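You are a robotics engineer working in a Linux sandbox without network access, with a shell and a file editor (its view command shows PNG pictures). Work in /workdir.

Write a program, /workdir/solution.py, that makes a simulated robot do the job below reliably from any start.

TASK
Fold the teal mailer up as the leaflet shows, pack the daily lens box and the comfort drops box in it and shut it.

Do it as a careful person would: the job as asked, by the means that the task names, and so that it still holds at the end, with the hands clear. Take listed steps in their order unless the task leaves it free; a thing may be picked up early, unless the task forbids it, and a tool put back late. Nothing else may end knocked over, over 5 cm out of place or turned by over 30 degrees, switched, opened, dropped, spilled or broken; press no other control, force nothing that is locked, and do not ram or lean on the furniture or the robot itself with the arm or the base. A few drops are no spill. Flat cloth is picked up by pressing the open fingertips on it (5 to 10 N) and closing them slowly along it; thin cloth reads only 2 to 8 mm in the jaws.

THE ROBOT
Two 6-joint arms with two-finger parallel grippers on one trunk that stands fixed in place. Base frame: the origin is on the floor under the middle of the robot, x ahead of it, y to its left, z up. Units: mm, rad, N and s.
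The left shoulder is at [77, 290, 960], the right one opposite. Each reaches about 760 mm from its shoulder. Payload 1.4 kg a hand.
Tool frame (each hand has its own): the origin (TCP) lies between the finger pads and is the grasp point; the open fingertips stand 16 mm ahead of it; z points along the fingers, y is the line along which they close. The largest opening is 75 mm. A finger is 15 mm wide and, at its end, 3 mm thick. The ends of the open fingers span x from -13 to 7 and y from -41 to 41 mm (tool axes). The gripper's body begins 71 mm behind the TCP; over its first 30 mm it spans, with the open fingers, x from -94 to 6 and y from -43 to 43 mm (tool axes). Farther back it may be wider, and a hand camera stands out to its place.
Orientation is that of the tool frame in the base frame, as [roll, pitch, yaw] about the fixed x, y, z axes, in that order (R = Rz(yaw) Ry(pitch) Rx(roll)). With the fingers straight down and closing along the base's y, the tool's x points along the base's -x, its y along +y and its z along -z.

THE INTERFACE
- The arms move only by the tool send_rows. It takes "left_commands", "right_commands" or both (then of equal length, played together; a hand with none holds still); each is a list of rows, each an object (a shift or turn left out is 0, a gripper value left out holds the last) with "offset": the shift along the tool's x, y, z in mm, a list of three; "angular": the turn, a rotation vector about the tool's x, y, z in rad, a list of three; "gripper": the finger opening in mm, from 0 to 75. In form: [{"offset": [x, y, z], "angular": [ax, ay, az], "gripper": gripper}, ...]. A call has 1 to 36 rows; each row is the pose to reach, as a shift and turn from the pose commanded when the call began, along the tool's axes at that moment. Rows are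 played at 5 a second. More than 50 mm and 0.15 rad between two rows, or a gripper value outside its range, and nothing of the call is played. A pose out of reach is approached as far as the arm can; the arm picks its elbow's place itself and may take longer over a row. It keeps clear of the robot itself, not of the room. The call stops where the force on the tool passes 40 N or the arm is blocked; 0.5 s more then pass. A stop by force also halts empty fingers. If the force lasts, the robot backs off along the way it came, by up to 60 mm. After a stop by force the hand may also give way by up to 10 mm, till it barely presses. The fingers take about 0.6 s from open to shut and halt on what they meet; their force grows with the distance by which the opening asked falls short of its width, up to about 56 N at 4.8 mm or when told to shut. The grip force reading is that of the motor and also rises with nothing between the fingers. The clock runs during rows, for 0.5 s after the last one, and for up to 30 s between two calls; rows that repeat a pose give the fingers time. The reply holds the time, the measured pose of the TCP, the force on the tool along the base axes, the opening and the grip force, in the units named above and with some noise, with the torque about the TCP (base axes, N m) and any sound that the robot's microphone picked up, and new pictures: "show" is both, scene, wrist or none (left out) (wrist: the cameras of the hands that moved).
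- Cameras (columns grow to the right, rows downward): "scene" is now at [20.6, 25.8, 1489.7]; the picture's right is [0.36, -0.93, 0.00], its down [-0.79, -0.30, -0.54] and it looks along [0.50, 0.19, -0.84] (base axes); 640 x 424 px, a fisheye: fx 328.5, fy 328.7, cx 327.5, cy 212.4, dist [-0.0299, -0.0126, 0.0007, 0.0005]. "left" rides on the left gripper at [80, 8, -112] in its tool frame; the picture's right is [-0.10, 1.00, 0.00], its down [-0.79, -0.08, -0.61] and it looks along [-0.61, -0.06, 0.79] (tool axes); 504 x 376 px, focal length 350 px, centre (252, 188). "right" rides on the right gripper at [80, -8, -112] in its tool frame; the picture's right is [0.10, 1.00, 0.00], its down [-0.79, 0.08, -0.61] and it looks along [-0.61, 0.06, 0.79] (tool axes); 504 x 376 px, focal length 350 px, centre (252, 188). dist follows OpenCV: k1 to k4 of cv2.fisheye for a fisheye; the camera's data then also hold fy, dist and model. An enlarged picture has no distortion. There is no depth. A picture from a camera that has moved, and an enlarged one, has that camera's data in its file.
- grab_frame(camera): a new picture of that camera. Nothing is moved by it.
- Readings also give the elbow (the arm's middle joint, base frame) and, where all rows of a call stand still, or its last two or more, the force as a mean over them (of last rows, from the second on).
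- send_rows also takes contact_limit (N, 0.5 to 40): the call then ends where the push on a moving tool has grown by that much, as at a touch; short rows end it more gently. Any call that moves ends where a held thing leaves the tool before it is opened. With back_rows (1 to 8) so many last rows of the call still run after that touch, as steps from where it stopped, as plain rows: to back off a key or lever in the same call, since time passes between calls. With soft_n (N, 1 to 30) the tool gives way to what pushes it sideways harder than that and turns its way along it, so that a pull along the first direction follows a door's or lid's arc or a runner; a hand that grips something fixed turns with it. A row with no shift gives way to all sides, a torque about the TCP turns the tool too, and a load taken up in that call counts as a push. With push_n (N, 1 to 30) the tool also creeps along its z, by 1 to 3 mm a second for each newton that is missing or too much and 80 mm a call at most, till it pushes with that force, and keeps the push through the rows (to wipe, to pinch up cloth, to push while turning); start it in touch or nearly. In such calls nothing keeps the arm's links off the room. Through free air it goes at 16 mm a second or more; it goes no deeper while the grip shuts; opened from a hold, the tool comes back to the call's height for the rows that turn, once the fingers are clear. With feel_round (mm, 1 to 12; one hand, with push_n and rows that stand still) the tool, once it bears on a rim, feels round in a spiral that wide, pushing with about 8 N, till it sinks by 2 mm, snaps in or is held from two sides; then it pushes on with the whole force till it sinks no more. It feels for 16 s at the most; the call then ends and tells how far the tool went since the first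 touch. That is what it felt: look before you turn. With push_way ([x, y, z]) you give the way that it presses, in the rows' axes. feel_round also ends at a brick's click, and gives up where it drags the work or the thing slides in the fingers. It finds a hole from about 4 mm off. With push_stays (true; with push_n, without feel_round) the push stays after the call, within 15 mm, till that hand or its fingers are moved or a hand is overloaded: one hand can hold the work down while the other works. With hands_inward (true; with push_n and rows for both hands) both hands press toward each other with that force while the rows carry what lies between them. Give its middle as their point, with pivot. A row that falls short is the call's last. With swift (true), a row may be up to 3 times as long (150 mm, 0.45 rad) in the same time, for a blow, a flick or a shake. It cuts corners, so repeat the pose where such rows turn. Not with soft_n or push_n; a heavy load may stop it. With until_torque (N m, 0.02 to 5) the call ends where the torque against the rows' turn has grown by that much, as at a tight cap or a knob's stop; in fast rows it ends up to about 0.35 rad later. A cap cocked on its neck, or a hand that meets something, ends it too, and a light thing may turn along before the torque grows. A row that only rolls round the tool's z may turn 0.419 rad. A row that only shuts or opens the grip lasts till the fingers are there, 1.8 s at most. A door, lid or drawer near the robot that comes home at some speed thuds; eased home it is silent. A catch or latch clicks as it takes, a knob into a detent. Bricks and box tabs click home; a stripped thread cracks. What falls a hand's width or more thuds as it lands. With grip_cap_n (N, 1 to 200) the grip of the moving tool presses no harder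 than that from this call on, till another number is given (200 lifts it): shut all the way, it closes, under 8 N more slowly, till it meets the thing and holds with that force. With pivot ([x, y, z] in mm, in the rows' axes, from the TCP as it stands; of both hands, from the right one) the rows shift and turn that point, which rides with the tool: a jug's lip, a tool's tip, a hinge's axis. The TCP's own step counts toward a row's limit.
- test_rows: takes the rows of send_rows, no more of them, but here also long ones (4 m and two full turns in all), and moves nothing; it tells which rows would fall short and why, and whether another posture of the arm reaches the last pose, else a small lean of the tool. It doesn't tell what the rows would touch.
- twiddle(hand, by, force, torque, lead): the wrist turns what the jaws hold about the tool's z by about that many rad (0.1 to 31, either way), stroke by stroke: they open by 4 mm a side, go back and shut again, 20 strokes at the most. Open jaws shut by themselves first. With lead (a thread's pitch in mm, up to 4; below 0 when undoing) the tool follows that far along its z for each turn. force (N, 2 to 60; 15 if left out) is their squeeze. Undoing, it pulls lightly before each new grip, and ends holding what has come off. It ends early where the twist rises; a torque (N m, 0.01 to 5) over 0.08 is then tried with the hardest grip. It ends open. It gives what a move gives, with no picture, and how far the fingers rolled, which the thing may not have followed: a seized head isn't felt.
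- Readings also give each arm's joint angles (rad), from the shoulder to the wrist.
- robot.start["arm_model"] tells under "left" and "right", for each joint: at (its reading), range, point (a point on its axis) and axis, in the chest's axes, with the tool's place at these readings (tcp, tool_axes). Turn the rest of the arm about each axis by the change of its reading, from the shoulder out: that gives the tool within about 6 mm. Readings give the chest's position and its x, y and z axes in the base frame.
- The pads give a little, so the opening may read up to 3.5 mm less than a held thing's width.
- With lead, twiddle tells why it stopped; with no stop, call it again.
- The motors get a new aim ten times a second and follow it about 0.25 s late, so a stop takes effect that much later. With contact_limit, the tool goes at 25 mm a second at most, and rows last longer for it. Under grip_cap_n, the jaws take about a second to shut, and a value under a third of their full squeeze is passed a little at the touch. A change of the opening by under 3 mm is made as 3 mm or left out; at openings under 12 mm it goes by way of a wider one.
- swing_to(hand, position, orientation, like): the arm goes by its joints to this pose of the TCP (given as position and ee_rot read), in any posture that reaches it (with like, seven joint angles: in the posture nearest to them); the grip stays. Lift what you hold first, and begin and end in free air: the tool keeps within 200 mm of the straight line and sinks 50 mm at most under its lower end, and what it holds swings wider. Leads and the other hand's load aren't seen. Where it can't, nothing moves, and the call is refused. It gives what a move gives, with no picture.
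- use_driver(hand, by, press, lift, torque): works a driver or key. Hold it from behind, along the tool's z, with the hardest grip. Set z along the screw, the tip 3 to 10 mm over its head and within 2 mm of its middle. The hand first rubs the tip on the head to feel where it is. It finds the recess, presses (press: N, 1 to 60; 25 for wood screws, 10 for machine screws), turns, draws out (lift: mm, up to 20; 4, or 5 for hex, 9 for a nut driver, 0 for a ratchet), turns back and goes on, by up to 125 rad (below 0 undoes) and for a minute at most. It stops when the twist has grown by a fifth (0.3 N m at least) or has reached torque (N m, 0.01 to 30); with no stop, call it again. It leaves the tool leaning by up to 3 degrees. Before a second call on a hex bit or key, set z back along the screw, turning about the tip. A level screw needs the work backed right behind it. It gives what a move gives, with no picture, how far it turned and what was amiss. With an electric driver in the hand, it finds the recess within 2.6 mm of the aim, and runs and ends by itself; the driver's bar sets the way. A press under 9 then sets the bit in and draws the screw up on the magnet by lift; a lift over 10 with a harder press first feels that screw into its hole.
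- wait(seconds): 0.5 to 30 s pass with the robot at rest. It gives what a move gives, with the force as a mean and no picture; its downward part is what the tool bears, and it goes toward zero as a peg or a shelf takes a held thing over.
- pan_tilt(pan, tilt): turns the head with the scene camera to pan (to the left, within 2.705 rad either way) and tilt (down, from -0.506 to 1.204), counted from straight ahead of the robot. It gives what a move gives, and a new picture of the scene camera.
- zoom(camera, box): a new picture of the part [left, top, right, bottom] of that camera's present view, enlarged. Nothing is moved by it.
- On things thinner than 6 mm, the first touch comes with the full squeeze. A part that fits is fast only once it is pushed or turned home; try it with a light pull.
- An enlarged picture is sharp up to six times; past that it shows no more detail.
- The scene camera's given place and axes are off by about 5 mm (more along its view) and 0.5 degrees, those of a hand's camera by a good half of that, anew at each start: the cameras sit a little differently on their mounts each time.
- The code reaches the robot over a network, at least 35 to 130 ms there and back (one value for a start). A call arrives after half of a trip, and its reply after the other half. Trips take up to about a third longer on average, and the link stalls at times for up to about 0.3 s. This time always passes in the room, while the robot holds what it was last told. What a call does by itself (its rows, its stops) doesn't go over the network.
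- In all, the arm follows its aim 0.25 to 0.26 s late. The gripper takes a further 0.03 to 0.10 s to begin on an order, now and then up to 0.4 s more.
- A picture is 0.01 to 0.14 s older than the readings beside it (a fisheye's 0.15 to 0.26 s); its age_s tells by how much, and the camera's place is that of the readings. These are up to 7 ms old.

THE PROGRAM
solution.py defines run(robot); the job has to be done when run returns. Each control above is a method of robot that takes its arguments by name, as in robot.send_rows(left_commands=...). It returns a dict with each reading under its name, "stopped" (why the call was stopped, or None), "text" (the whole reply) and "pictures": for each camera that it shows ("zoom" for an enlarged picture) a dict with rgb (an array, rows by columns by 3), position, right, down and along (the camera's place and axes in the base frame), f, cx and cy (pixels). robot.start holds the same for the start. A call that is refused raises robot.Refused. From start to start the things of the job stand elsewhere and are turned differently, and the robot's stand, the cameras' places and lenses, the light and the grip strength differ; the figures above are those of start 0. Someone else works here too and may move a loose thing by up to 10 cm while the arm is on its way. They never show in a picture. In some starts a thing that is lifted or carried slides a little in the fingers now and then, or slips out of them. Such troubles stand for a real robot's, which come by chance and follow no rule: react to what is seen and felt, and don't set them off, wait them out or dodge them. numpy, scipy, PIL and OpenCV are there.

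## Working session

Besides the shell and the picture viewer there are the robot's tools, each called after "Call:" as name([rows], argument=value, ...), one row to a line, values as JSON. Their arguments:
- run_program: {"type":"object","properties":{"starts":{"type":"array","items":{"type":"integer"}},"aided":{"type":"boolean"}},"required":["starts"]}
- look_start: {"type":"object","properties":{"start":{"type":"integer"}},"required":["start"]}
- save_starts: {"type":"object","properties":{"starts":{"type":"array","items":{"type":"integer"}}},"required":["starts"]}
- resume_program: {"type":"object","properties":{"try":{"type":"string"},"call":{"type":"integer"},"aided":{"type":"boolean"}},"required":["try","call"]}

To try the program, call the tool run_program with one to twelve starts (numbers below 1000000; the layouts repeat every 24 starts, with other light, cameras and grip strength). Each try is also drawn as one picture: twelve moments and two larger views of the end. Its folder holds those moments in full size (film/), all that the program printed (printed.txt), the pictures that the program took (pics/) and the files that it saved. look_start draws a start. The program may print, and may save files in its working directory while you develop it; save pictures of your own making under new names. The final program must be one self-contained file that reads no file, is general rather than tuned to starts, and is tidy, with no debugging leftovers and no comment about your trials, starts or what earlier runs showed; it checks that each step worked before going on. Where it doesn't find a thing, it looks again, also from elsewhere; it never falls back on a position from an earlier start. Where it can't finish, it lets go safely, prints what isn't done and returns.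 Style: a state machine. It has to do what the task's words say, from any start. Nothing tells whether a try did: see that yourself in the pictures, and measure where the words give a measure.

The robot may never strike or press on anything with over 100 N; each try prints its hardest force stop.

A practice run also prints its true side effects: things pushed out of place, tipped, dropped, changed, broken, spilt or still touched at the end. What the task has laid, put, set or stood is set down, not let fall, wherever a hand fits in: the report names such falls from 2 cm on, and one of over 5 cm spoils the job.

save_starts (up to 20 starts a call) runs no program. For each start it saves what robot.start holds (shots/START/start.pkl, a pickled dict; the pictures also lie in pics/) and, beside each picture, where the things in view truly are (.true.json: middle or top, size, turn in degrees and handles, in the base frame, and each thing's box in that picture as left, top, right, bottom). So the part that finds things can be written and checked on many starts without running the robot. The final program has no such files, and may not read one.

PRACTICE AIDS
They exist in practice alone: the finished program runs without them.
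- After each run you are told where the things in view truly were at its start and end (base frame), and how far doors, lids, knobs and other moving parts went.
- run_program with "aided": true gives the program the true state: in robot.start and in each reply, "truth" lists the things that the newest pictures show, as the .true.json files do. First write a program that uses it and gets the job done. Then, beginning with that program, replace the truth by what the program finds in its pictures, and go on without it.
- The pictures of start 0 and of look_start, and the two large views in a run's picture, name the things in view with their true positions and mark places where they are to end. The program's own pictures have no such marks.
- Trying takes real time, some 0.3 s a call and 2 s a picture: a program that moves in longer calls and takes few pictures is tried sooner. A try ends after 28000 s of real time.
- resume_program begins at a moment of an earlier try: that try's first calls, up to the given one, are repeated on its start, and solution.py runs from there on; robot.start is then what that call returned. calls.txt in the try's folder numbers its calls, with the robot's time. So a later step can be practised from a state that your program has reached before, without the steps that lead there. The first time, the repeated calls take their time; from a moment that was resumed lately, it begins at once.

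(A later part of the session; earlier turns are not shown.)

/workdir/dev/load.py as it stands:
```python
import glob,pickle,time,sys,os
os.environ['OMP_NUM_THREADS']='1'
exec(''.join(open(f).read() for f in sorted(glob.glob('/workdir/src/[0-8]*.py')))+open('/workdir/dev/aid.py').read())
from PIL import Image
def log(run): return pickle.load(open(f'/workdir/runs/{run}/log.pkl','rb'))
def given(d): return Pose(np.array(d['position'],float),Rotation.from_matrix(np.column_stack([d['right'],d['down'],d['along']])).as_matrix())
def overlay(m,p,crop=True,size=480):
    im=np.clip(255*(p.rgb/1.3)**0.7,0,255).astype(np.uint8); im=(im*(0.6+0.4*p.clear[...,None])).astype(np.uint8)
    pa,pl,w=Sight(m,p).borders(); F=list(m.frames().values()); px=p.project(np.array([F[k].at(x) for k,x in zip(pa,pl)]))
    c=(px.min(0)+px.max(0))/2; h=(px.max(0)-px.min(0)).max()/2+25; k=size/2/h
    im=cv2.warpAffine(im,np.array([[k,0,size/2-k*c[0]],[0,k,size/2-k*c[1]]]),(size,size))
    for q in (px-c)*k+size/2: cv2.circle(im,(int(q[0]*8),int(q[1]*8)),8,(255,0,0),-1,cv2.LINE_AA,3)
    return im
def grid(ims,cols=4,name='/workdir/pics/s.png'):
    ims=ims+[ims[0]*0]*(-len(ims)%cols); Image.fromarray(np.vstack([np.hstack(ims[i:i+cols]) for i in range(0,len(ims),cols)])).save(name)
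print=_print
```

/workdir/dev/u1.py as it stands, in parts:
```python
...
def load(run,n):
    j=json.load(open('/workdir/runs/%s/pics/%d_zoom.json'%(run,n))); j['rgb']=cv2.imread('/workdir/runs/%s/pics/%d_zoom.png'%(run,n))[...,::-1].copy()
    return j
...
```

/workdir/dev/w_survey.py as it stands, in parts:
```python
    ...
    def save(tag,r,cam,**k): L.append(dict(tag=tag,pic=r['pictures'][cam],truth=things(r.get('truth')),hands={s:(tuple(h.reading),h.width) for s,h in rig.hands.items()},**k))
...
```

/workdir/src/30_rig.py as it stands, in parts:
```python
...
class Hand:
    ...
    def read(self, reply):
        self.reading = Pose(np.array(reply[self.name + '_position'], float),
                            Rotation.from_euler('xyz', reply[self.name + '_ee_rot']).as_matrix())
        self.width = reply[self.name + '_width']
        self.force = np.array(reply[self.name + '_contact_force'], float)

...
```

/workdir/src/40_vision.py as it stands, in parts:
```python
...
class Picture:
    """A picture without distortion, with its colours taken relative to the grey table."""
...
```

```bash
cd /workdir; cat > dev/ends.py <<'E'
# for each run: the last head picture with the green box inside an open mailer, and the last pictures
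import sys,glob,json
exec(open('/workdir/dev/load.py').read())
def P(f):
    d=json.load(open(f[:-4]+'.json')); d['rgb']=np.array(Image.open(f).convert('RGB')); return Picture(d,given(d))
cols=[]
for run in sys.argv[1:]:
    f=sorted(glob.glob(f'runs/{run}/pics/*.png'),key=lambda s:int(s.split('/')[-1].split('_')[0]))
    z=[x for x in f if 'zoom' in x]; h=[x for x in f if 'zoom' not in x]
    n=lambda s:int(s.split('/')[-1].split('_')[0])
    last_pick=[x for x in h[:-1] if n(h[-1])-n(x)>60][-1]; packed=[x for x in z if n(x)>n(last_pick)][1]
    cols.append(np.vstack([np.array(Image.open(x).convert('RGB').resize(s)) for x,s in ((packed,(320,320)),(z[-1],(320,320)),(h[-1],(320,240)))]))
Image.fromarray(np.hstack(cols)).save('pics/s.png')
E
python3 dev/ends.py 085_start21 085_start22 085_start23 085_start66; head -c 600 runs/085_start23/calls.txt; grep -v "send_rows\|test_rows\|zoom\|grab" runs/085_start23/calls.txt | wc -l
```

```text
1 0.8 s swing_to
2 1.6 s swing_to
3 1.9 s test_rows
4 4.3 s send_rows
5 5.2 s swing_to
6 5.4 s test_rows
7 8.4 s send_rows
8 9.3 s swing_to
9 10.7 s pan_tilt
10 10.8 s zoom
11 11.2 s zoom
12 11.5 s test_rows
13 13.1 s send_rows
14 13.3 s test_rows
15 18.6 s send_rows
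16 18.7 s test_rows
17 19.7 s send_rows
18 19.9 s grab_frame
19 20.1 s test_rows
20 21.7 s send_rows
21 21.9 s test_rows
22 22.9 s send_rows
23 23.1 s grab_frame
24 23.3 s test_rows
25 26.2 s send_rows
26 26.3 s test_rows
27 27.4 s send_rows
28 27.5 s grab_frame
29 27.8 s test_rows
30 29.4 s send_rows
31 29.6 s test_rows
32 30.6 s62
```

View /workdir/pics/s.png

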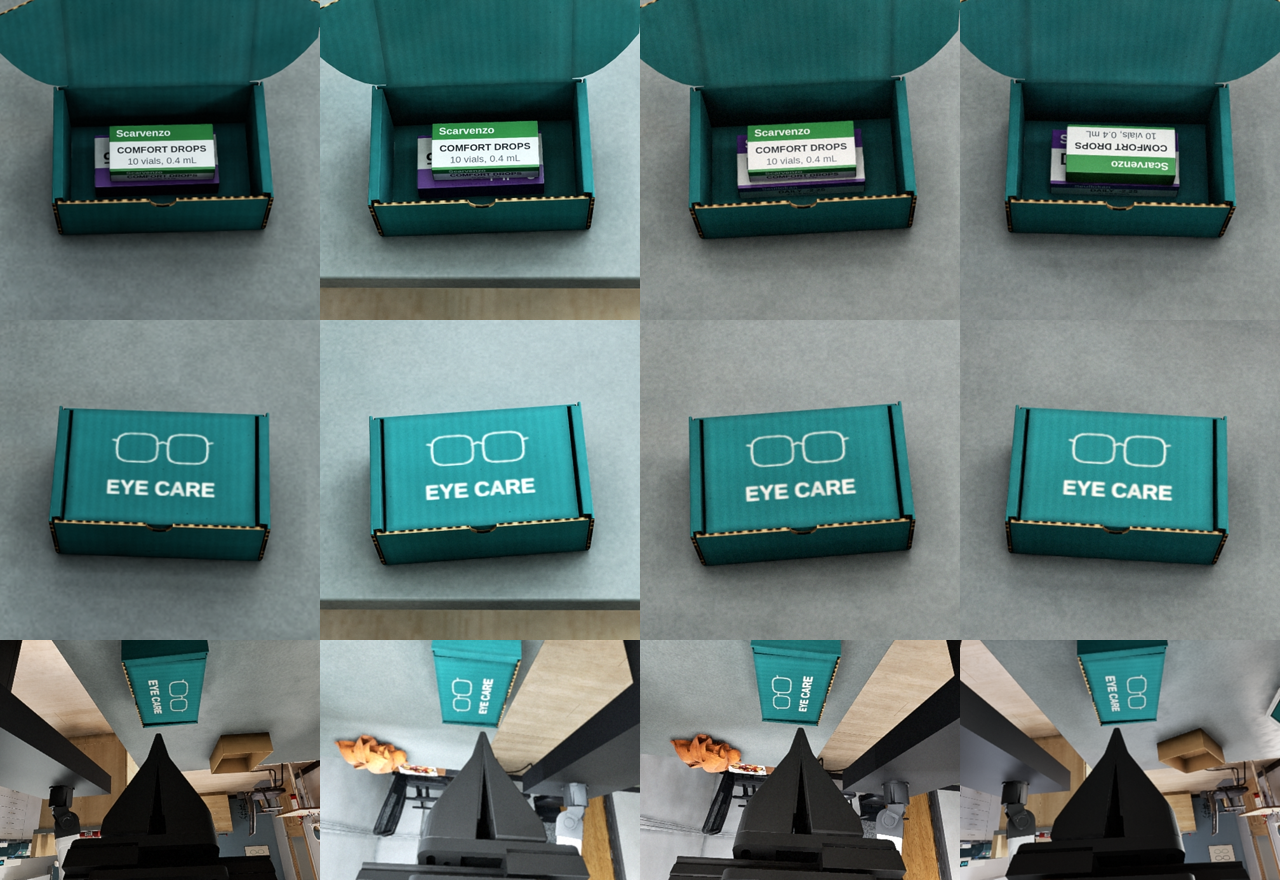

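```bash
cd /workdir
grep -l "wing in" runs/*/log.txt | tail -14; for r in 073_start12 073_start13 073_start14 066_start0 066_start1 066_start3 066_start9 066_start10; do echo == $r; awk '/Step: bend the left wing/{p=1} /Step: bend the tuck/{p=0} p' runs/$r/log.txt | grep -v "find\|^@" | cut -c1-210; done 2>/dev/null | head -90
```

```text
runs/065_start1/log.txt
runs/065_start11/log.txt
runs/065_start3/log.txt
runs/065_start5/log.txt
runs/065_start6/log.txt
runs/066_start1/log.txt
runs/066_start10/log.txt
runs/066_start3/log.txt
runs/066_start9/log.txt
runs/068_start0/log.txt
runs/072_start15/log.txt
runs/073_start12/log.txt
runs/073_start13/log.txt
runs/073_start14/log.txt
== 073_start12
Step: bend the left wing in
  [119] look q0.88 M(392,41) y3 err(9,0) 0.4 t0 lid=-21/-17 r e[-3 -2  0] F[0 1 1] w36.0
  . pinched r e[ 0 -1  0] F[3 2 0] w2.2
  [120] look q0.85 M(393,41) y3 err(9,1) 0.4 t2 lid=-21 r e[-2 -4 -3] F[ 0 -1 26] w2.2 P[  0   0 -20]
  [121] t: M(384,40,744) y3 t2 Lfe=90 Li=97 Lo=90 Lt=82 Rbe=90 Rfe=90 Ri=99 Ro=90 Rt=80 back=89 front=89 | r e[-2 -4 -3] F[ 0  0 25] w2.2 P[  0   0 -20]
  [122] t: M(384,40,744) y3 t2 Lbe=90 Lfe=90 Li=97 Lt=82 Lw=4 Rbe=90 Rfe=90 Ri=99 Ro=90 Rt=80 back=89 front=89 | l e[ 0  2 -4] F[-5 -2  0] w0.0 r e[-2 -4 -3] F[ 0  0 25] w2.2 P[  0   0 -20]
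  [123] t: M(384,40,744) y3 t2 Lbe=90 Lo=90 Lt=82 Lw=4 Rbe=90 Rfe=90 Ri=99 Ro=90 Rt=80 back=89 front=89 lid=-17 | l e[-2  0 -1] F[ 4  2 -2] w0.0 r e[-2 -4 -3] F[-1 -1 26] w2.2 P[  0   0 -20]
  [124] t: M(384,40,745) y3 t3 Lbe=90 Li=97 Lo=90 Lt=82 Lw=13 Rbe=90 Rfe=90 Ri=99 Ro=90 Rt=80 back=90 front=90 | l e[-8 -4  1] F[ 3  3 -4] w0.0 P[-3 -1  1] r e[-2 -4 -3] F[-1 -1 26] w2.2 P[  0   0 -20]
  [125] t: M(384,40,745) y3 t4 Lbe=90 Li=97 Lo=90 Lt=82 Lw=35 Rbe=90 Rfe=90 Ri=99 Ro=90 Rt=80 front=91 lid=-11 | l e[-12  -6   2] F[ 3  2 -2] w0.0 P[-3 -3  1] r e[-2 -4 -3] F[ 0  0 25] w2.2 P[  0   0 -20]
  [126] t: M(384,40,745) y3 t4 Lbe=90 Li=97 Lo=90 Lt=82 Lw=54 Rbe=90 Rfe=90 Ri=99 Ro=90 Rt=80 front=90 lid=-12 | l e[-4 -5  2] F[ 3  1 -1] w0.0 P[ 0 -3  0] r e[-2 -4 -3] F[ 0 -1 26] w2.2 P[  0   0 -20]
  [127] t: M(384,40,743) y3 t2 Lbe=90 Li=97 Lo=90 Lt=82 Lw=72 Rbe=90 Rfe=90 Ri=99 Ro=90 Rt=80 front=89 lid=-9 | l e[5 2 5] F[ 2  3 -1] w0.0 P[ 3 -3 -1] r e[-2 -4 -3] F[ 0 -1 25] w2.2 P[  0   0 -20]
  [128] t: M(388,37,743) y0 t2 Lbe=90 Li=97 Lt=82 Lw=90 Rbe=90 Rfe=90 Ri=99 Ro=90 Rt=80 front=89 lid=-8 | l e[7 7 5] F[0 5 2] w0.0 P[ 4 -3 -2] r e[-1 -4 -3] F[-1  0 24] w2.2 P[  0   0 -20]
  [129] t: M(389,37,742) y-1 t0 Lbe=90 Li=97 Lo=90 Lt=82 Lw=123 Rbe=90 Rfe=90 Ri=99 Ro=90 Rt=80 front=87 lid=-19 | l e[2 3 0] F[-3  4  1] w0.0 P[ 4 -3 -3] r e[ 0 -4 -3] F[ 1  1 24] w2.2 P[  0   0 -20]
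  [130] t: M(389,37,742) y-1 t0 Lbe=90 Li=97 Lt=82 Lw=139 Rbe=90 Rfe=90 Ri=99 Ro=90 Rt=80 front=87 lid=-22 | l e[-1 -2 -2] F[-3  4  1] w0.0 P[ 4 -3 -3] r e[ 0 -4 -3] F[ 0  0 25] w2.2 P[  0   0 -20]
  [131] t: M(389,37,742) y-1 t0 Lbe=90 Li=97 Lt=82 Lw=140 Rbe=90 Rfe=90 Ri=99 Ro=90 Rt=80 front=87 lid=-22 | l e[ 0 -2 -2] F[-1  1  2] w0.0 P[ 4 -2 -3] r e[ 0 -4 -3] F[-1 -1 25] w2.2 P[  0   0 -20]
  [132] t: M(389,37,742) y-1 t0 Lbe=90 Li=97 Lt=82 Lw=140 Rbe=90 Rfe=90 Ri=99 Ro=90 Rt=80 front=87 lid=-22 | l e[ 1 -1 -1] F[-2  1 -1] w0.0 P[ 3 -2 -2] r e[ 0 -4 -3] F[-1  0 25] w2.2 P[  0   0 -20]
  [133] over: M(389,37,742) y-1 t0 Lbe=90 Li=97 Lt=82 Lw=140 Rbe=90 Rfe=90 Ri=99 Ro=90 Rt=80 front=87 lid=-22 | l e[ 1 -1 -1] F[-2  1 -1] w0.0 P[ 3 -2 -2] r e[ 0 -4 -3] F[-1  0 25] w2.2 P[  0   0 -20]
  [134] t: M(389,37,742) y-1 t1 Lbe=90 Li=97 Lo=90 Lt=82 Lw=82 Rbe=90 Rfe=90 Ri=99 Ro=90 Rt=80 back=89 front=88 | l e[ 3  3 -1] F[-2 -1  0] w0.0 r e[ 0 -4 -3] F[-1 -1 24] w2.2 P[  0   0 -20]
  [135] look q0.83 M(397,41) y2 err(10,0) 0.2 t0 lid=-21 Lw=83/82 
Step: bend the right wing in
  [137] look q0.86 M(397,41) y2 err(10,-0) 0.3 t0 lid=-21/-17 Lw=83/82 l e[-2  2 -1] F[-1  0  2] w36.0
  . pinched l e[ 0 -1  1] F[-1  0  1] w2.2
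  [138] look q0.82 M(400,41) y2 err(10,0) 1.2 t3 lid=-21 Lw=83/82 l e[-2  1 -1] F[ 0 -1 28] w2.2 P[  0   0 -20]
  [139] t: M(390,41,744) y1 t3 Lbe=90 Lfe=90 Li=97 Lo=90 Lt=82 Lw=82 Rfe=90 Ri=99 Ro=90 Rt=80 back=89 front=89 | l e[-2  1 -1] F[-2  3 28] w2.2 P[  0   0 -20]
  [140] t: M(390,41,744) y1 t3 Lbe=90 Lfe=90 Li=97 Lo=90 Lt=82 Lw=82 Rbe=90 Rfe=90 Ri=99 back=89 front=89 | l e[-2  1 -1] F[-1  3 28] w2.2 P[  0   0 -20] r e[1 1 1] F[-6  1  1] w0.0
  [141] t: M(390,41,744) y1 t3 Lbe=90 Lfe=90 Li=97 Lo=90 Lt=82 Lw=82 Rbe=90 Rt=80 back=89 front=89 lid=-17 | l e[-2  0 -1] F[-1  2 28] w2.2 P[  0   0 -20] r e[-2  0  1] F[-2  1 -1] w0.0
  [142] t: M(390,41,745) y1 t4 Lbe=90 Lfe=90 Li=97 Lo=90 Lt=82 Rbe=90 Ri=99 Ro=90 Rt=80 Rw=10 back=90 front=90 | l e[-2  0 -1] F[-2  3 29] w2.2 P[  0   0 -20] r e[-8  1  0] F[ 4 -3 -3] w0.0 P[-3  1  1]
  [143] t: M(390,41,745) y1 t4 Lbe=90 Lfe=90 Li=97 Lo=90 Lt=82 Rbe=90 Ri=99 Ro=90 Rt=80 Rw=33 front=91 lid=-11 | l e[-2  0 -1] F[-1  2 29] w2.2 P[  0   0 -20] r e[-12   5   1] F[ 3 -1 -3] w0.0 P[-3  3  1]
  [144] t: M(390,41,745) y1 t4 Lbe=90 Lfe=90 Li=97 Lo=90 Lt=82 Rbe=90 Ri=99 Ro=90 Rt=80 Rw=52 front=91 lid=-12 | l e[-2  0 -1] F[-1  2 30] w2.2 P[  0   0 -20] r e[-5  4  2] F[ 4 -1 -2] w0.0 P[0 3 0]
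  [145] t: M(390,41,744) y2 t2 Lbe=90 Lfe=90 Li=97 Lo=90 Lt=82 Rbe=90 Ri=99 Rt=80 Rw=70 front=89 lid=-7 | l e[-2  1 -1] F[-2  0 27] w2.2 P[  0   0 -20] r e[ 5 -1  5] F[ 3 -3  0] w0.0 P[ 2  3 -1]
  [146] t: M(393,43,743) y4 t2 Lbe=90 Lfe=90 Li=97 Lo=90 Lt=82 Rbe=90 Ri=99 Rt=80 Rw=89 front=88 lid=-8 | l e[-1  1 -1] F[-1  0 26] w2.2 P[  0   0 -20] r e[ 8 -7  5] F[-1 -8  2] w0.0 P[ 3  3 -2]
  [147] t: M(394,44,742) y4 t0 Lbe=90 Lfe=90 Li=97 Lo=90 Lt=82 Rbe=90 Ri=99 Rt=80 Rw=101 front=87 lid=-9 | l e[ 0  1 -1] F[-1  1 27] w2.2 P[  0   0 -20] r e[  9 -16   2] F[ -2 -10   3] w0.0 P[ 3  4 -3]
  [148] t: M(394,44,742) y5 t0 Lbe=90 Lfe=90 Li=97 Lo=90 Lt=82 Rbe=90 Ri=99 Rt=80 Rw=140 front=87 lid=-24 | l e[ 0  1 -1] F[ 0  1 27] w2.2 P[  0   0 -20] r e[-5  6 -3] F[-3 -4  1] w0.0 P[ 3  5 -4]
  [149] t: M(394,44,742) y5 t0 Lbe=90 Lfe=90 Li=97 Lo=90 Lt=82 Rbe=90 Ri=99 Rt=80 Rw=141 front=87 lid=-24 | l e[ 0  1 -1] F[ 0  0 28] w2.2 P[  0   0 -20] r e[-3  6 -2] F[-1 -2  1] w0.0 P[ 3  4 -3]
  [150] t: M(394,44,742) y5 t0 Lbe=90 Lfe=90 Li=97 Lo=90 Lt=82 Rbe=90 Ri=99 Rt=80 Rw=140 front=87 lid=-24 | l e[ 0  1 -1] F[-1  1 28] w2.2 P[  0   0 -20] r e[-1  3 -1] F[0 0 1] w0.0 P[ 3  3 -3]
  [151] over: M(394,44,742) y5 t0 Lbe=90 Lfe=90 Li=97 Lo=90 Lt=82 Rbe=90 Ri=99 Rt=80 Rw=140 front=87 lid=-24 | l e[ 0  1 -1] F[-1  1 28] w2.2 P[  0   0 -20] r e[-1  3 -1] F[0 0 1] w0.0 P[ 3  3 -3]
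  [152] t: M(394,44,743) y4 t1 Lbe=90 Lfe=90 Li=97 Lo=90 Lt=82 Rbe=90 Ri=99 Ro=90 Rt=80 Rw=82 back=89 front=88 | l e[ 0  1 -1] F[-1  1 28] w2.2 P[  0   0 -20] r e[ 2 -3 -2] F[-2 -1  0] w0.0
  [153] look q0.89 M(402,43) y4 err(9,0) 0.9 t0 lid=-21 Lw=83/82 Rw=83 
Step: bring the mailer within reach
  [155] look q0.91 M(402,43) y4 err(9,0) 1.3 t0 lid=-21/-17 Lw=83/82 Rw=83 l e[-2  3 -2] F[-1  0  1] w36.3
  . pinched l e[0 1 0] F[0 0 4] w2.2
  [156] look q0.85 M(387,49) y1 err(9,-1) 0.6 t0 lid=-21 Lw=82/82 Rw=83 
end t=1027.1
== 073_start13
Step: bend the left wing in
  [118] look q0.87 M(395,24) y0 err(9,-7) -0.6 t0 lid=-21/-17 r e[-5 -4 -1] F[0 0 2] w36.0
  . pinched r e[-3 -2  0] F[0 0 0] w2.0
  [119] look q0.83 M(394,22) y-0 err(10,-7) -1.2 t1 lid=-21 r e[-3 -6 -3] F[-2  4 26] w2.2 P[  0   0 -20]
  [120] t: M(384,29,743) y1 t1 Lfe=90 Li=96 Lo=90 Lt=83 Rbe=90 Rfe=90 Ri=98 Ro=90 Rt=81 back=89 front=89 | r e[-3 -6 -3] F[-1  3 26] w2.0 P[  0   0 -20]
  [121] t: M(384,29,743) y1 t1 Lbe=90 Lfe=90 Li=96 Lt=83 Lw=4 Rbe=90 Rfe=90 Ri=98 Ro=90 Rt=81 back=89 front=89 | l e[ 0  0 -2] F[2 0 1] w0.0 r e[-3 -6 -3] F[-1  3 25] w2.0 P[  0   0 -20]
  [122] t: M(384,29,743) y1 t1 Lbe=90 Lo=90 Lt=83 Lw=4 Rbe=90 Rfe=90 Ri=98 Ro=90 Rt=81 back=89 front=89 lid=-17 | l e[-2  0 -2] F[ 6  3 -2] w0.0 r e[-3 -6 -3] F[-2  3 25] w2.0 P[  0   0 -20]
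  [123] t: M(384,29,744) y1 t3 Lbe=90 Li=96 Lo=90 Lt=83 Lw=14 Rbe=90 Rfe=90 Ri=98 Ro=90 Rt=81 back=90 front=91 | l e[-9 -3  0] F[ 3  3 -4] w0.0 P[-3 -1  1] r e[-3 -6 -3] F[-2  2 25] w2.0 P[  0   0 -20]
  [124] t: M(384,29,745) y1 t3 Lbe=90 Li=96 Lo=90 Lt=83 Lw=34 Rbe=90 Rfe=90 Ri=98 Ro=90 Rt=81 front=91 lid=-9 | l e[-12  -6   1] F[ 4  2 -2] w0.0 P[-3 -3  1] r e[-3 -6 -3] F[-1  1 25] w2.0 P[  0   0 -20]
  [125] t: M(384,29,744) y0 t3 Lbe=90 Li=96 Lo=90 Lt=83 Lw=53 Rbe=90 Rfe=90 Ri=98 Ro=90 Rt=81 front=91 lid=-11 | l e[-4 -4  1] F[ 3  1 -2] w0.0 P[ 0 -3  0] r e[-3 -6 -3] F[-1  1 26] w2.0 P[  0   0 -20]
  [126] t: M(385,28,742) y0 t1 Lbe=90 Li=96 Lt=83 Lw=77 Rbe=90 Rfe=90 Ri=98 Ro=90 Rt=81 front=89 lid=-9 | l e[5 0 6] F[ 3  3 -2] w0.0 P[ 2 -3 -1] r e[-3 -6 -3] F[ 0  2 24] w2.0 P[  0   0 -20]
  [127] t: M(386,28,742) y-1 t0 Lbe=90 Li=96 Lt=83 Lw=114 Rbe=90 Rfe=90 Ri=98 Ro=90 Rt=81 front=88 lid=-20 | l e[ 0 -5  3] F[-4  3  1] w0.0 P[ 3 -3 -2] r e[-3 -6 -3] F[-2  2 24] w2.0 P[  0   0 -20]
  [128] t: M(386,28,742) y-1 t0 Lbe=90 Li=96 Lt=83 Lw=128 Rbe=90 Rfe=90 Ri=98 Ro=90 Rt=81 front=88 lid=-22 | l e[3 4 1] F[-5  3  0] w0.0 P[ 5 -1 -3] r e[-3 -6 -3] F[-1  1 25] w2.0 P[  0   0 -20]
  [129] t: M(386,28,741) y-1 t0 Lbe=90 Li=96 Lt=83 Lw=140 Rbe=90 Rfe=90 Ri=98 Ro=90 Rt=81 front=88 lid=-24 | l e[3 5 0] F[-4  4  2] w0.0 P[ 5 -1 -3] r e[-3 -6 -3] F[-2  2 24] w2.0 P[  0   0 -20]
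  [130] t: M(386,28,741) y-1 t0 Lbe=90 Li=96 Lt=83 Lw=141 Rbe=90 Rfe=90 Ri=98 Ro=90 Rt=81 front=88 lid=-24 | l e[2 3 0] F[-2  3  0] w0.0 P[ 4 -1 -3] r e[-3 -6 -3] F[ 0  1 25] w2.0 P[  0   0 -20]
  [131] t: M(386,28,741) y-1 t0 Lbe=90 Li=96 Lt=83 Lw=143 Rbe=90 Rfe=90 Ri=98 Ro=90 Rt=81 front=88 lid=-24 | l e[ 0 -1 -1] F[-1  1  1] w0.0 P[ 4 -2 -2] r e[-3 -6 -3] F[-2  1 25] w2.0 P[  0   0 -20]
  [132] over: M(386,28,741) y-1 t0 Lbe=90 Li=96 Lt=83 Lw=144 Rbe=90 Rfe=90 Ri=98 Ro=90 Rt=81 front=88 lid=-24 | l e[ 0 -1 -1] F[-1  1  1] w0.0 P[ 4 -2 -2] r e[-3 -6 -3] F[-2  1 25] w2.0 P[  0   0 -20]
  [133] t: M(386,28,742) y-1 t0 Lbe=90 Li=96 Lo=90 Lt=83 Lw=85 Rbe=90 Rfe=90 Ri=98 Ro=90 Rt=81 front=88 lid=-18 | l e[ 3  2 -2] F[-2  0  0] w0.0 r e[-3 -6 -3] F[-2  0 25] w2.0 P[  0   0 -20]
  [134] look q0.82 M(397,23) y-1 err(9,-7) -0.6 t0 lid=-23 Lw=85/85 
Step: bend the right wing in
  [136] look q0.86 M(397,23) y-0 err(9,-7) -0.5 t0 lid=-23/-18 Lw=85/85 l e[-3  4 -1] F[0 0 1] w36.0
  . pinched l e[0 0 1] F[0 0 3] w2.2
  [137] look q0.84 M(398,23) y-0 err(9,-7) -0.3 t2 lid=-22 Lw=85/85 l e[-3  1 -1] F[-1  5 31] w2.0 P[  0   0 -20]
  [138] t: M(389,30,743) y0 t2 Lbe=90 Lfe=90 Li=96 Lo=90 Lt=83 Lw=85 Rfe=90 Ri=98 Ro=90 Rt=81 back=89 front=89 | l e[-3  1 -1] F[ 0  5 32] w2.0 P[  0   0 -20]
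  [139] t: M(389,30,743) y0 t2 Lbe=90 Lfe=90 Li=96 Lo=90 Lt=83 Lw=85 Rbe=90 Rfe=90 Ri=98 back=89 front=89 | l e[-1 -1  1] F[ 0  3 23] w2.0 P[  0   0 -17] r e[ 2 -1 -2] F[-5  1  1] w0.0
  [140] t: M(389,30,743) y0 t2 Lbe=90 Lfe=90 Li=96 Lo=90 Lt=83 Lw=85 Rbe=90 Rt=81 back=89 front=89 lid=-18 | l e[-1 -1  1] F[-2  3 25] w2.0 P[  0   0 -17] r e[-2  0 -1] F[ 6 -1 -2] w0.0
  [141] t: M(389,30,745) y0 t4 Lbe=90 Lfe=90 Li=96 Lo=90 Lt=83 Rbe=90 Ri=98 Ro=90 Rt=81 Rw=12 back=90 front=91 | l e[-1 -1  1] F[-1  4 26] w2.0 P[  0   0 -17] r e[-10   3   1] F[ 4 -2 -3] w0.0 P[-3  1  1]
  [142] t: M(389,30,745) y0 t4 Lbe=90 Lfe=90 Li=96 Lo=90 Lt=83 Rbe=90 Ri=98 Ro=90 Rt=81 Rw=34 front=91 lid=-10 | l e[-1 -1  1] F[-2  3 26] w2.0 P[  0   0 -17] r e[-13   6   1] F[ 4 -2 -3] w0.0 P[-3  3  1]
  [143] t: M(389,30,745) y0 t3 Lbe=90 Lfe=90 Li=96 Lo=90 Lt=83 Rbe=90 Ri=98 Rt=81 Rw=52 back=91 front=91 lid=-11 | l e[-1 -1  1] F[-1  2 25] w2.0 P[  0   0 -17] r e[-4  5  3] F[ 3 -1  0] w0.0 P[0 3 0]
  [144] t: M(389,30,743) y0 t1 Lbe=90 Lfe=90 Li=96 Lo=90 Lt=83 Rbe=90 Ri=98 Rt=81 Rw=70 front=89 lid=-6 | l e[-1 -1  1] F[-2  2 25] w2.0 P[  0   0 -17] r e[ 5 -2  6] F[ 3 -4  0] w0.0 P[ 2  3 -1]
  [145] t: M(393,32,742) y3 t1 Lbe=90 Lfe=90 Li=96 Lo=90 Lt=83 Rbe=90 Ri=98 Rt=81 Rw=89 front=88 lid=-5 | l e[ 1 -1  1] F[-1  2 25] w2.2 P[  0   0 -17] r e[ 7 -7  6] F[-1 -8  3] w0.0 P[ 4  3 -2]
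  [146] t: M(393,33,742) y3 t0 Lbe=90 Lfe=90 Li=96 Lo=90 Lt=83 Rbe=90 Ri=98 Rt=81 Rw=112 front=87 lid=-13 | l e[ 1 -1  1] F[ 0  2 25] w2.2 P[  0   0 -17] r e[  8 -15   2] F[-1 -8  3] w0.0 P[ 4  3 -3]
  [147] t: M(393,33,742) y3 t0 Lbe=90 Lfe=90 Li=96 Lo=90 Lt=83 Rbe=90 Ri=98 Rt=81 Rw=143 front=87 lid=-22 | l e[ 1 -1  1] F[-1  2 24] w2.2 P[  0   0 -17] r e[-5  8 -3] F[-3 -4  2] w0.0 P[ 3  4 -4]
  [148] t: M(393,33,742) y3 t0 Lbe=90 Lfe=90 Li=96 Lo=90 Lt=83 Rbe=90 Ri=98 Rt=81 Rw=143 front=87 lid=-22 | l e[ 1 -1  1] F[ 0  3 25] w2.2 P[  0   0 -17] r e[-3  5 -3] F[-1  0  2] w0.0 P[ 4  3 -3]
  [149] t: M(393,33,742) y3 t0 Lbe=90 Lfe=90 Li=96 Lo=90 Lt=83 Rbe=90 Ri=98 Rt=81 Rw=141 front=87 lid=-22 | l e[ 1 -1  1] F[-1  4 24] w2.2 P[  0   0 -17] r e[-1  2 -2] F[-1 -2  1] w0.0 P[ 4  2 -3]
  [150] over: M(393,33,742) y3 t0 Lbe=90 Lfe=90 Li=96 Lo=90 Lt=83 Rbe=90 Ri=98 Rt=81 Rw=141 front=87 lid=-22 | l e[ 1 -1  1] F[-1  4 24] w2.2 P[  0   0 -17] r e[-1  2 -2] F[-1 -2  1] w0.0 P[ 4  2 -3]
  [151] t: M(393,33,742) y3 t1 Lbe=90 Lfe=90 Li=96 Lo=90 Lt=83 Rbe=90 Ri=98 Ro=90 Rt=81 Rw=83 back=89 front=88 | l e[ 1 -1  1] F[-1  2 25] w2.2 P[  0   0 -17] r e[ 0 -2 -1] F[-3  0  2] w0.0
  [152] look q0.86 M(402,23) y1 err(10,-7) -0.4 t0 lid=-22 Lw=85/85 Rw=83/83 
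Step: bring the mailer within reach
  [154] look q0.91 M(402,24) y1 err(10,-6) -0.3 t0 lid=-21/-17 Lw=85/85 Rw=83 l e[-2  4 -1] F[0 0 1] w36.0
  . pinched l e[-1  1 -1] F[-2  2  1] w2.2
  [155] look q0.88 M(390,20) y0 err(9,-7) -0.8 t0 lid=-21 Lw=85/85 Rw=83/83 
end t=1013.9
== 073_start14
Step: bend the left wing in
```

```bash
cd /workdir && awk '/^def run\(robot\):/{n++} n==2{p=1} p' runs/073_start12/solution.py | sed -n 7,40p; grep -n "^@\|^Step" runs/073_start1[23]/log.txt | head -8; head -3 runs/073_start12/log.txt; ls runs | grep "^07[0-8]"; for r in 069_start12 069_start13 070_start15; do ls runs/$r | tr '\n' ' '; done
```

```text
    finally: say('end t=%s'%d.rig.reply.get('clock')); flush()
_go=Rig.go
TRACE=[]
NOTES=False
def go(s,paths,**k):
    _go(s,paths,**k)
    if TRACE and len(paths)==1 and TRACE[0] in paths and TRACE[1]>0: TRACE[1]-=1; D.note('t')
Rig.go=go
def crease_wing(s,side):
    global NOTES
    NOTES=True; TRACE[:]=[s.hands[side],13]
    try: Job.crease_wing(s,side)
    finally: TRACE[:]=[]
Dev.crease_wing=crease_wing
STOP=['the tuck']
runs/073_start12/log.txt:1:@0 [0] t=0.0
runs/073_start12/log.txt:2:Step: survey the table
runs/073_start12/log.txt:11:@137 [9] t=103.3
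runs/073_start12/log.txt:12:Step: lay the daily lens box aside
runs/073_start12/log.txt:17:@174 [17] t=126.8
runs/073_start12/log.txt:18:Step: lay the comfort drops box aside
runs/073_start12/log.txt:21:@215 [25] t=157.0
runs/073_start12/log.txt:22:Step: raise the back wall
@0 [0] t=0.0
Step: survey the table
  [1] look q0.87 M(449,79) y18 err(5,-0) 0.0 t0  
070_start15
071_start15
072_start15
073_start12
073_start13
073_start14
073_start16
074_start16
075_start16
076_start16
077_start16
078_start16
calls.txt film film.png pics printed.txt solution.py calls.txt film film.png pics printed.txt solution.py calls.txt film film.png log.pkl log.txt pics printed.txt solution.py 
```

```bash
cd /workdir && ls && cmp solution.py backup/solution_084.py && echo same && wc -l solution.py && ls runs | tail -20
```

```text
__pycache__
backup
dev
pics
runs
shots
solution.py
src
start0
same
2149 solution.py
076_start16
077_start16
078_start16
079_start17
079_start18
079_start19
079_start20
081_start18
082_start17
082_start18
082_start3
082_start42
083_start18
083_start42
084_start18
084_start42
085_start21
085_start22
085_start23
085_start66
```

```bash
cd /workdir && cat src/62_close*; ls src
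```

```text
    # ------------------------------------------------------------ packing

    def inside_lid(self, side, angle, push=0.0):
        """The hand of that side with its fingertips against the inner face of the lid."""
        spot, inward = outer_face('lid', {'back': 90, 'lid': angle}, 200, 35)
        axes = leaning(*(np.interp(angle, [-45, -20, 0], row) for row in ([-30, -25, -21], [55, 61, 70], [160, 158, 155])))
        return self.on_side(Way(touching(spot + CARD * inward, axes, -inward), 0, -inward * push), side)

    def open_lid(self):
        """Bends the lid back, out of the wrists' way."""
        side = self.roomier_side(lambda side: [self.inside_lid(side, angle).pose for angle in (14, -42)])
        rig, worker, holder = self.rig, self.hands[side], self.hands[-side]
        self.hold_front(holder)
        self.travel(worker, self.inside_lid(side, 14).pose, 0)
        self.expect({'lid': -16})
        rig.strive(worker, [self.inside_lid(side, angle, np.clip(-angle / 4, 0, 3)) for angle in steps(7, -42, 7)], 6, stride=3)
        self.note('opened')
        rig.wait(3)
        rig.ease(worker, [self.inside_lid(side, angle) for angle in steps(-42, 0, 7)])
        self.park(worker)
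        self.let_go_front(holder)

    def in_the_way(self, product, pose):
        """Whether a product that lies there would hinder the blank or the hands."""
        corners = pose.map(np.array(list(every((-0.5, 0.5), (-0.5, 0.5), [0]))) * product.size)
        near = np.linalg.norm(corners - self.mailer.pose.p, axis=1).min() < 250 and not self.latched
        return near or np.abs(self.bench.local(corners)[:, 1]).min() < 335

    def under_hand(self, hand, product, expected, tolerance):
        """Where the hand's camera shows a product that should lie there."""
        seen = find_product(product, self.eyes.from_hand(hand), expected.p[2], expected)
        if seen is None or np.dot(seen.gap(expected), [1, 100]) > tolerance:
            raise Trouble(f'the {product.name} is not where it was')
        return seen

    def pick_up(self, product):
        """Takes a product by its long sides, looking as the hand comes down. Returns the hand, and its pose on the product."""
        rig, lying = self.rig, self.find(product)
        hand = self.hands[1 if lying.p[1] > self.bench.p[1] else -1]
        grasp = max((GRASP, flat(0, 0, 180).then(GRASP)),
                    key=lambda grasp: hand.margin(lying.then(grasp).shifted(Z * 70)))
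        self.hover(hand, lying.then(grasp), 75, 70)
        lying = self.under_hand(hand, product, lying, 30)
        rig.move(hand, lying.then(grasp).shifted(Z * 26), pace=15)
        rig.settle(hand)
        lying = self.lying[product] = self.under_hand(hand, product, lying, 15)
        rig.follow({hand: [Way(lying.then(grasp))]}, pace=3, contact_limit=11)
        if hand.pose().p[2] > lying.then(grasp).p[2] + 7:
            raise Trouble('the fingers came down on something')
        self.under_hand(hand, product, lying, 12)
        self.carried = (hand, [lying.then(grasp).shifted(Z * height) for height in (20, 0)])
        rig.set_grip(hand, 0, newtons=10)
        rig.wait(1)
        self.check_grip(product)
        return hand, grasp

    def check_grip(self, product):
        self.note('grip', product)
        if abs(self.carried[0].width + 1.5 - product.size[1]) > 6:
            self.carried = None
            raise Trouble(f'the {product.name} is not between the fingers')

    def slid(self, hand, product, grasp):
        """How far a product is seen to have slid lengthwise in the fingers."""
        held = hand.pose().then(grasp.inverted())
        with suppress(Trouble):     # glare may hide its print
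            return held.R[:, 0] * held.local(self.under_hand(hand, product, flat(*held.p[:2], yaw_of(held), held.p[2]), 35).p)[0]
        return np.zeros(3)

    def carry(self, product, poses):
        """Takes a held product through some poses of the hand, and keeps the way back."""
        hand, way_back = self.carried
        for pose in poses:
            self.rig.move(hand, pose, pace=25)
            self.check_grip(product)
            way_back.insert(0, pose)

    def set_down(self, product, pose, rise):
        rig, hand = self.rig, self.carried[0]
        rig.move(hand, pose.shifted(Z * 8), pace=15)
        rig.settle(hand)
        rig.move(hand, pose, pace=4, hold=1)
        self.note('down')
        self.carried = None
        rig.set_grip(hand, product.size[1] + 9)
        self.lift(hand, by=Z * rise)

    def move_aside(self, product):
        """Lays a product on the nearest free spot that is out of the way."""
        hand, grasp = self.pick_up(product)
        clutter, lying = stacked(self.clutter), self.lying[product]
        spots = [on_table(x, self.bench.p[1] + hand.side * v, 0 if grasp is GRASP else 180)
                 for x, v in every(steps(self.edge.p[0] + 80, 440, 20), (385, 405, 425, 445))]
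        spots = [spot for spot in spots if not self.in_the_way(product, spot)
                 and distances(clutter, spot.map(np.outer((-40, 0, 40), X))).min() > 55]
        if not spots:
            raise Trouble(f'there is no room for the {product.name}')
        spot = min(spots, key=lambda spot: np.linalg.norm(spot.p - [350, lying.p[1], TABLE]))
        self.carry(product, [pose.then(grasp).shifted(Z * 16) for pose in (lying, spot)])
        self.lying[product] = spot
        self.set_down(product, spot.then(grasp), 35)

    def floor(self):
        """How high over the table the next product is to lie in the mailer."""
        return CARD + sum(product.size[2] for product in self.packed)

    def pack(self, product):
        """Sets a product down in the mailer, on those that are in it."""
        hand, grasp = self.pick_up(product)

        def at(u, v, z, yaw=-90):
            return self.mailer.pose.then(flat(u, v * hand.side, yaw * hand.side, z)).then(GRASP)

        self.carry(product, [hand.aim.pose.shifted(Z * 16), at(-5, 215, 16, 0), at(-5, 190, 85), at(4, 0, 85)])
        self.rig.settle(hand)
        self.confirm()
        slid = self.slid(hand, product, grasp)
        self.carry(product, [at(4, 0, height).shifted(-slid) for height in (85, self.floor() + 16)])
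        self.note('over', hand.name)
        self.set_down(product, at(4, 0, self.floor()).shifted(-slid), 80 - self.floor())

    def lies_inside(self, product):
        """Whether the head sees a product lie flat in the mailer."""
        seen = find_product(product, self.eyes.from_head(self.mailer.pose.at(0, 0, self.floor()), 110), TABLE + self.floor())
        return seen is not None and (np.abs(self.mailer.pose.local(seen.p))[:2] < (28, 32)).all()

    # ------------------------------------------------------------ wings and tuck

    def behind_wing(self, side, angle, push=0.0):
        """The hand of that side with its fingertips against the outer face of a wing."""
        axes = leaning(*(np.interp(angle, [-30, 0, 40, 80, 115, 150], row) for row in WING_LEANS))
        spot, inward = outer_face(('wing', 1), {'back': 90, 'lid': self.mailer.angles['lid'], ('wing', 1): max(angle, 0)}, 176, 114)
        return self.on_side(Way(touching(spot + min(angle, 0) * 0.7 * inward, axes, inward), 0, inward * push), side)

    def crease_wing(self, side):
        """Folds a wing far in, so that it springs back to about square."""
        rig, worker, holder = self.rig, self.hands[side], self.hands[-side]
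        self.hold_front(holder)
        start = self.behind_wing(side, -30).pose
        self.travel(worker, start.shifted(self.way(0, 30 * side, 5)), 0)
        rig.move(worker, start, pace=15)
        self.expect({('wing', side): 85})
        rig.go({worker: [self.behind_wing(side, angle, np.clip(angle / 6, 0, 3)) for angle in steps(-30, 20, 8)]})
        rig.strive(worker, [self.behind_wing(side, angle, 4) for angle in steps(28, 152, 8)], 9, stride=3)
        self.note('over')
        rig.wait(6)
        rig.ease(worker, [self.behind_wing(side, angle) for angle in steps(150, 60, 8)])
        self.lift(worker, by=self.way(-5, 30 * side, 10))
        self.let_go_front(holder)

    def astride_tuck(self, side, lid, tuck):
        """The hand of that side with a corner of the tuck between its fingers."""
        frame = Mailer(ORIGIN, {'back': 90, 'lid': lid, 'tuck': tuck}).frames()['tuck']
        return self.placed(frame.then(placing(np.array([250, 48, CARD / 2]), pointing([-sind(32), -cosd(32), 0], Z))), side)

    def crease_tuck(self):
        """Pinches the tuck and bends it in, then draws the lid upright by it."""
        side = self.roomier_side(lambda side: [self.astride_tuck(side, self.mailer.angles['lid'], 0)])
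        rig, worker, holder = self.rig, self.hands[side], self.hands[-side]
        self.hold_front(holder)
        lid, first = self.mailer.angles['lid'], self.mailer.angles['tuck']
        pose = self.astride_tuck(side, lid, first)
        self.travel(worker, pose.shifted(self.way(0, 36 * side, 0)), 45)
        rig.move(worker, pose, pace=15)
        self.pinch(worker)
        self.expect({'lid': -5, 'tuck': 55})
        rig.strive(worker, [Way(self.astride_tuck(side, *angles)) for angles in between((lid, first), (-25, 102), 8)[1:]], 6, stride=4)
        self.note('bent')
        rig.wait(2)
        rig.strive(worker, [Way(self.astride_tuck(side, -25 + 31 * share, 102 - 40 * share))
                            for share in steps(0.2, 1, 0.2)], 6, stride=3)
        self.note('up')
        rig.wait(5)
        rig.ease(worker, [Way(self.astride_tuck(side, 6 - 12 * share, 62 - 7 * share)) for share in steps(0, 1, 0.25)])
        self.tuck_set = True
        rig.set_grip(worker, 40)
        self.lift(worker, by=self.way(0, 45 * side, 0))
        self.let_go_front(holder)

    # ------------------------------------------------------------ shutting

    def astride_corner(self, side, lid, tuck, reach, push=0.0):
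        """The hand of that side with one fingertip on the tuck, so far from its crease, and the other on or over the lid."""
        angles = {'back': 90, 'lid': lid, 'tuck': tuck}
        on_tuck, on_lid = outer_face('tuck', angles, 219.5 + reach, -15)[0], outer_face('lid', angles, 117.5 + LID_REACH, -15)[0]
        span = on_lid - on_tuck
        tilt, grip = max(np.degrees(np.arctan2(span[2], span[0])), -6), np.linalg.norm(span)
        push = push * np.array([np.interp(lid, [30, 60], [-0.5, 1.5]), 0, -3.5])
        return self.on_side(Way(placing(on_tuck, across_lid(tilt), (7, -grip / 2, 16)), grip, push), side)

    def on_lid(self, side, lid, tilt, grip):
        """The hand of that side with its far fingertip on the lid."""
        spot, inward = outer_face('lid', {'back': 90, 'lid': lid}, 117.5 + LID_REACH, -15)
        return self.on_side(Way(placing(spot, across_lid(tilt), (7, grip / 2, 16)), grip, 3 * inward), side)

    def behind_back_wall(self, side):
        """The hand of that side with its fingertips behind the back wall."""
        return self.placed(touching(np.array([55.5, 15, 50]), leaning(-97, 68, 180), -X), side)

    def rim_shows(self, side):
        """Whether the front wall's cut edge shows on that side, as it does unless the tuck lies over it."""
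        rim = self.mailer.pose.map(np.array([[(u, v * side, 64.5) for v in range(44, 62, 2)] for u in steps(-64, -46, 0.5)]))
        picture = self.eyes.from_head(rim, 100)
        self.note('rim %.2f' % sample(picture.teal, picture.project(rim)).mean(1).min())
        return sample(picture.teal, picture.project(rim)).mean(1).min() < 0

    def tucked(self):
        """Whether the tuck's end is inside the front wall."""
        angles = self.mailer.angles
        return angles['lid'] > 60 and angles['lid'] + angles['tuck'] > 160

    def under_tuck(self, side, lid, push=0.0):
        """The hand of that side with its fingertips under the bent tuck, clear of it unless they push."""
        spot, inward = outer_face('tuck', {'back': 90, 'lid': lid, 'tuck': self.mailer.angles['tuck']}, 256, 52)
        return self.on_side(Way(placing(spot + 17 * inward, leaning(-80, 75, 170)), 0, -inward * push), side)

    def reopen_lid(self):
        """Lifts a lid that is half down, with its tuck outside, upright again."""
        side, lid = (1 if self.mailer.pose.p[1] > 0 else -1), self.mailer.angles['lid']
        rig, worker, holder = self.rig, self.hands[side], self.hands[-side]
        self.hold_down(holder, self.placed(touching(np.array([-38, 85, 66]), leaning(-88, 60, 160), -Z), -side), 0, 10)
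        under = self.under_tuck(side, lid + 5).pose
        self.travel(worker, under.shifted(self.way(0, 55 * side, 10)), 0)
        rig.move(worker, under, pace=12)
        self.note('under')
        rig.strive(worker, [self.under_tuck(side, angle, np.clip((lid - angle) / 12, 0, 2))
                            for angle in steps(lid, -32, 6)], 6, stride=3)
        self.note('opened')
        rig.wait(5)
        rig.ease(worker, [self.under_tuck(side, angle) for angle in steps(-32, 14, 6)])
        self.expect({'lid': -5, 'tuck': 47})
        self.lid_down = self.tuck_set = False
        self.lift(worker, by=self.way(0, 55 * side, 10))
        self.lift(holder, by=self.way(0, -30 * side, 25))

    def swing_lid(self, worker, helper):
        """Swings the lid down with its tuck bent far enough to pass inside the front wall. Returns whether it did."""
        rig, side, lid, tuck = self.rig, worker.side, self.mailer.angles['lid'], self.mailer.angles['tuck']
        start, stop = self.astride_corner(side, lid, tuck, 25), self.behind_back_wall(-side).shifted(self.way(-2, 0, 0))
        self.travel(helper, stop.shifted(self.way(28, -40 * side, 10)), 0)
        self.hover(worker, start.pose, start.grip)
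        self.confirm()
        rig.go({helper: [Way(stop.shifted(self.way(11, 0, 0))), Way(stop)]}, pace=6)
        rig.settle(helper)
        self.look()
        rig.move(worker, self.astride_corner(side, lid, tuck, 25).pose.shifted(Z * 5), pace=12)
        rig.settle(worker)
        self.lid_down = True
        self.lock({('wing', 1): 88, ('wing', -1): 88})
        for a, b in pairs([(lid, tuck, 25), *(corner for corner in LID_WAY if corner[0] > lid)]):
            corners = between(a, b, 4)
            rig.strive(worker, [self.astride_corner(side, *corner, min((corner[0] - lid) / 12, 1)) for corner in corners], 8,
                       helper=[Way(stop, push=self.way(np.interp(corner[0], [34, 58], [0, -1]), 0, 0)) for corner in corners])
            self.note('%d,%d' % b[:2])
            if b[1] > 90:
                self.lock({'lid': b[0], 'tuck': b[1]})
                self.look()
        rig.go({worker: [self.on_lid(side, *corner) for corner in ((68, 32, 38), (70, 18, 46), (72, 8, 54))],
                helper: [Way(stop)]}, pace=4)
        self.lock({'lid': 70, 'tuck': 104})
        with suppress(Trouble):     # a tuck that stands out spoils the fit
            self.look()
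        self.note('in')
        return self.rim_shows(-side)

    def shut_lid(self):
        """Gets the tuck inside the front wall, presses the lid home and holds it there until its crease has set."""
        side = 1 if self.mailer.pose.p[1] > 0 else -1
        rig, worker, helper, lid, tucked = self.rig, self.hands[side], self.hands[-side], self.mailer.angles['lid'], self.tucked()
        if tucked:
            self.hover(worker, self.on_lid(side, lid, 8, 54).pose, 54)
            self.confirm()
        elif not self.swing_lid(worker, helper):
            self.lock({'lid': 47, 'tuck': 55})
            rig.ease(worker, [self.on_lid(side, angle, 8, 54) for angle in steps(72, 25, 6)])
            raise Trouble('the tuck went down outside the front wall')
        self.lock({'lid': 91, 'tuck': 88})
        rig.strive(worker, [self.on_lid(side, angle, 8, 54) for angle in steps(74, 92, 3)], 15)
        self.note('pressed')
        if np.linalg.norm(worker.lag()) > 6:
            raise Trouble('the lid does not go home')
        rig.wait(25)
        self.lid_home = True
        self.lift(worker, by=self.way(-10, 30 * side, 110))
        if not tucked:
            self.lift(helper, by=self.way(28, -40 * side, 10))
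00_head.py
10_arm.py
20_blank.py
30_rig.py
40_vision.py
45_things.py
50_eyes.py
60_job.py
62_close.py
70_machine.py
```

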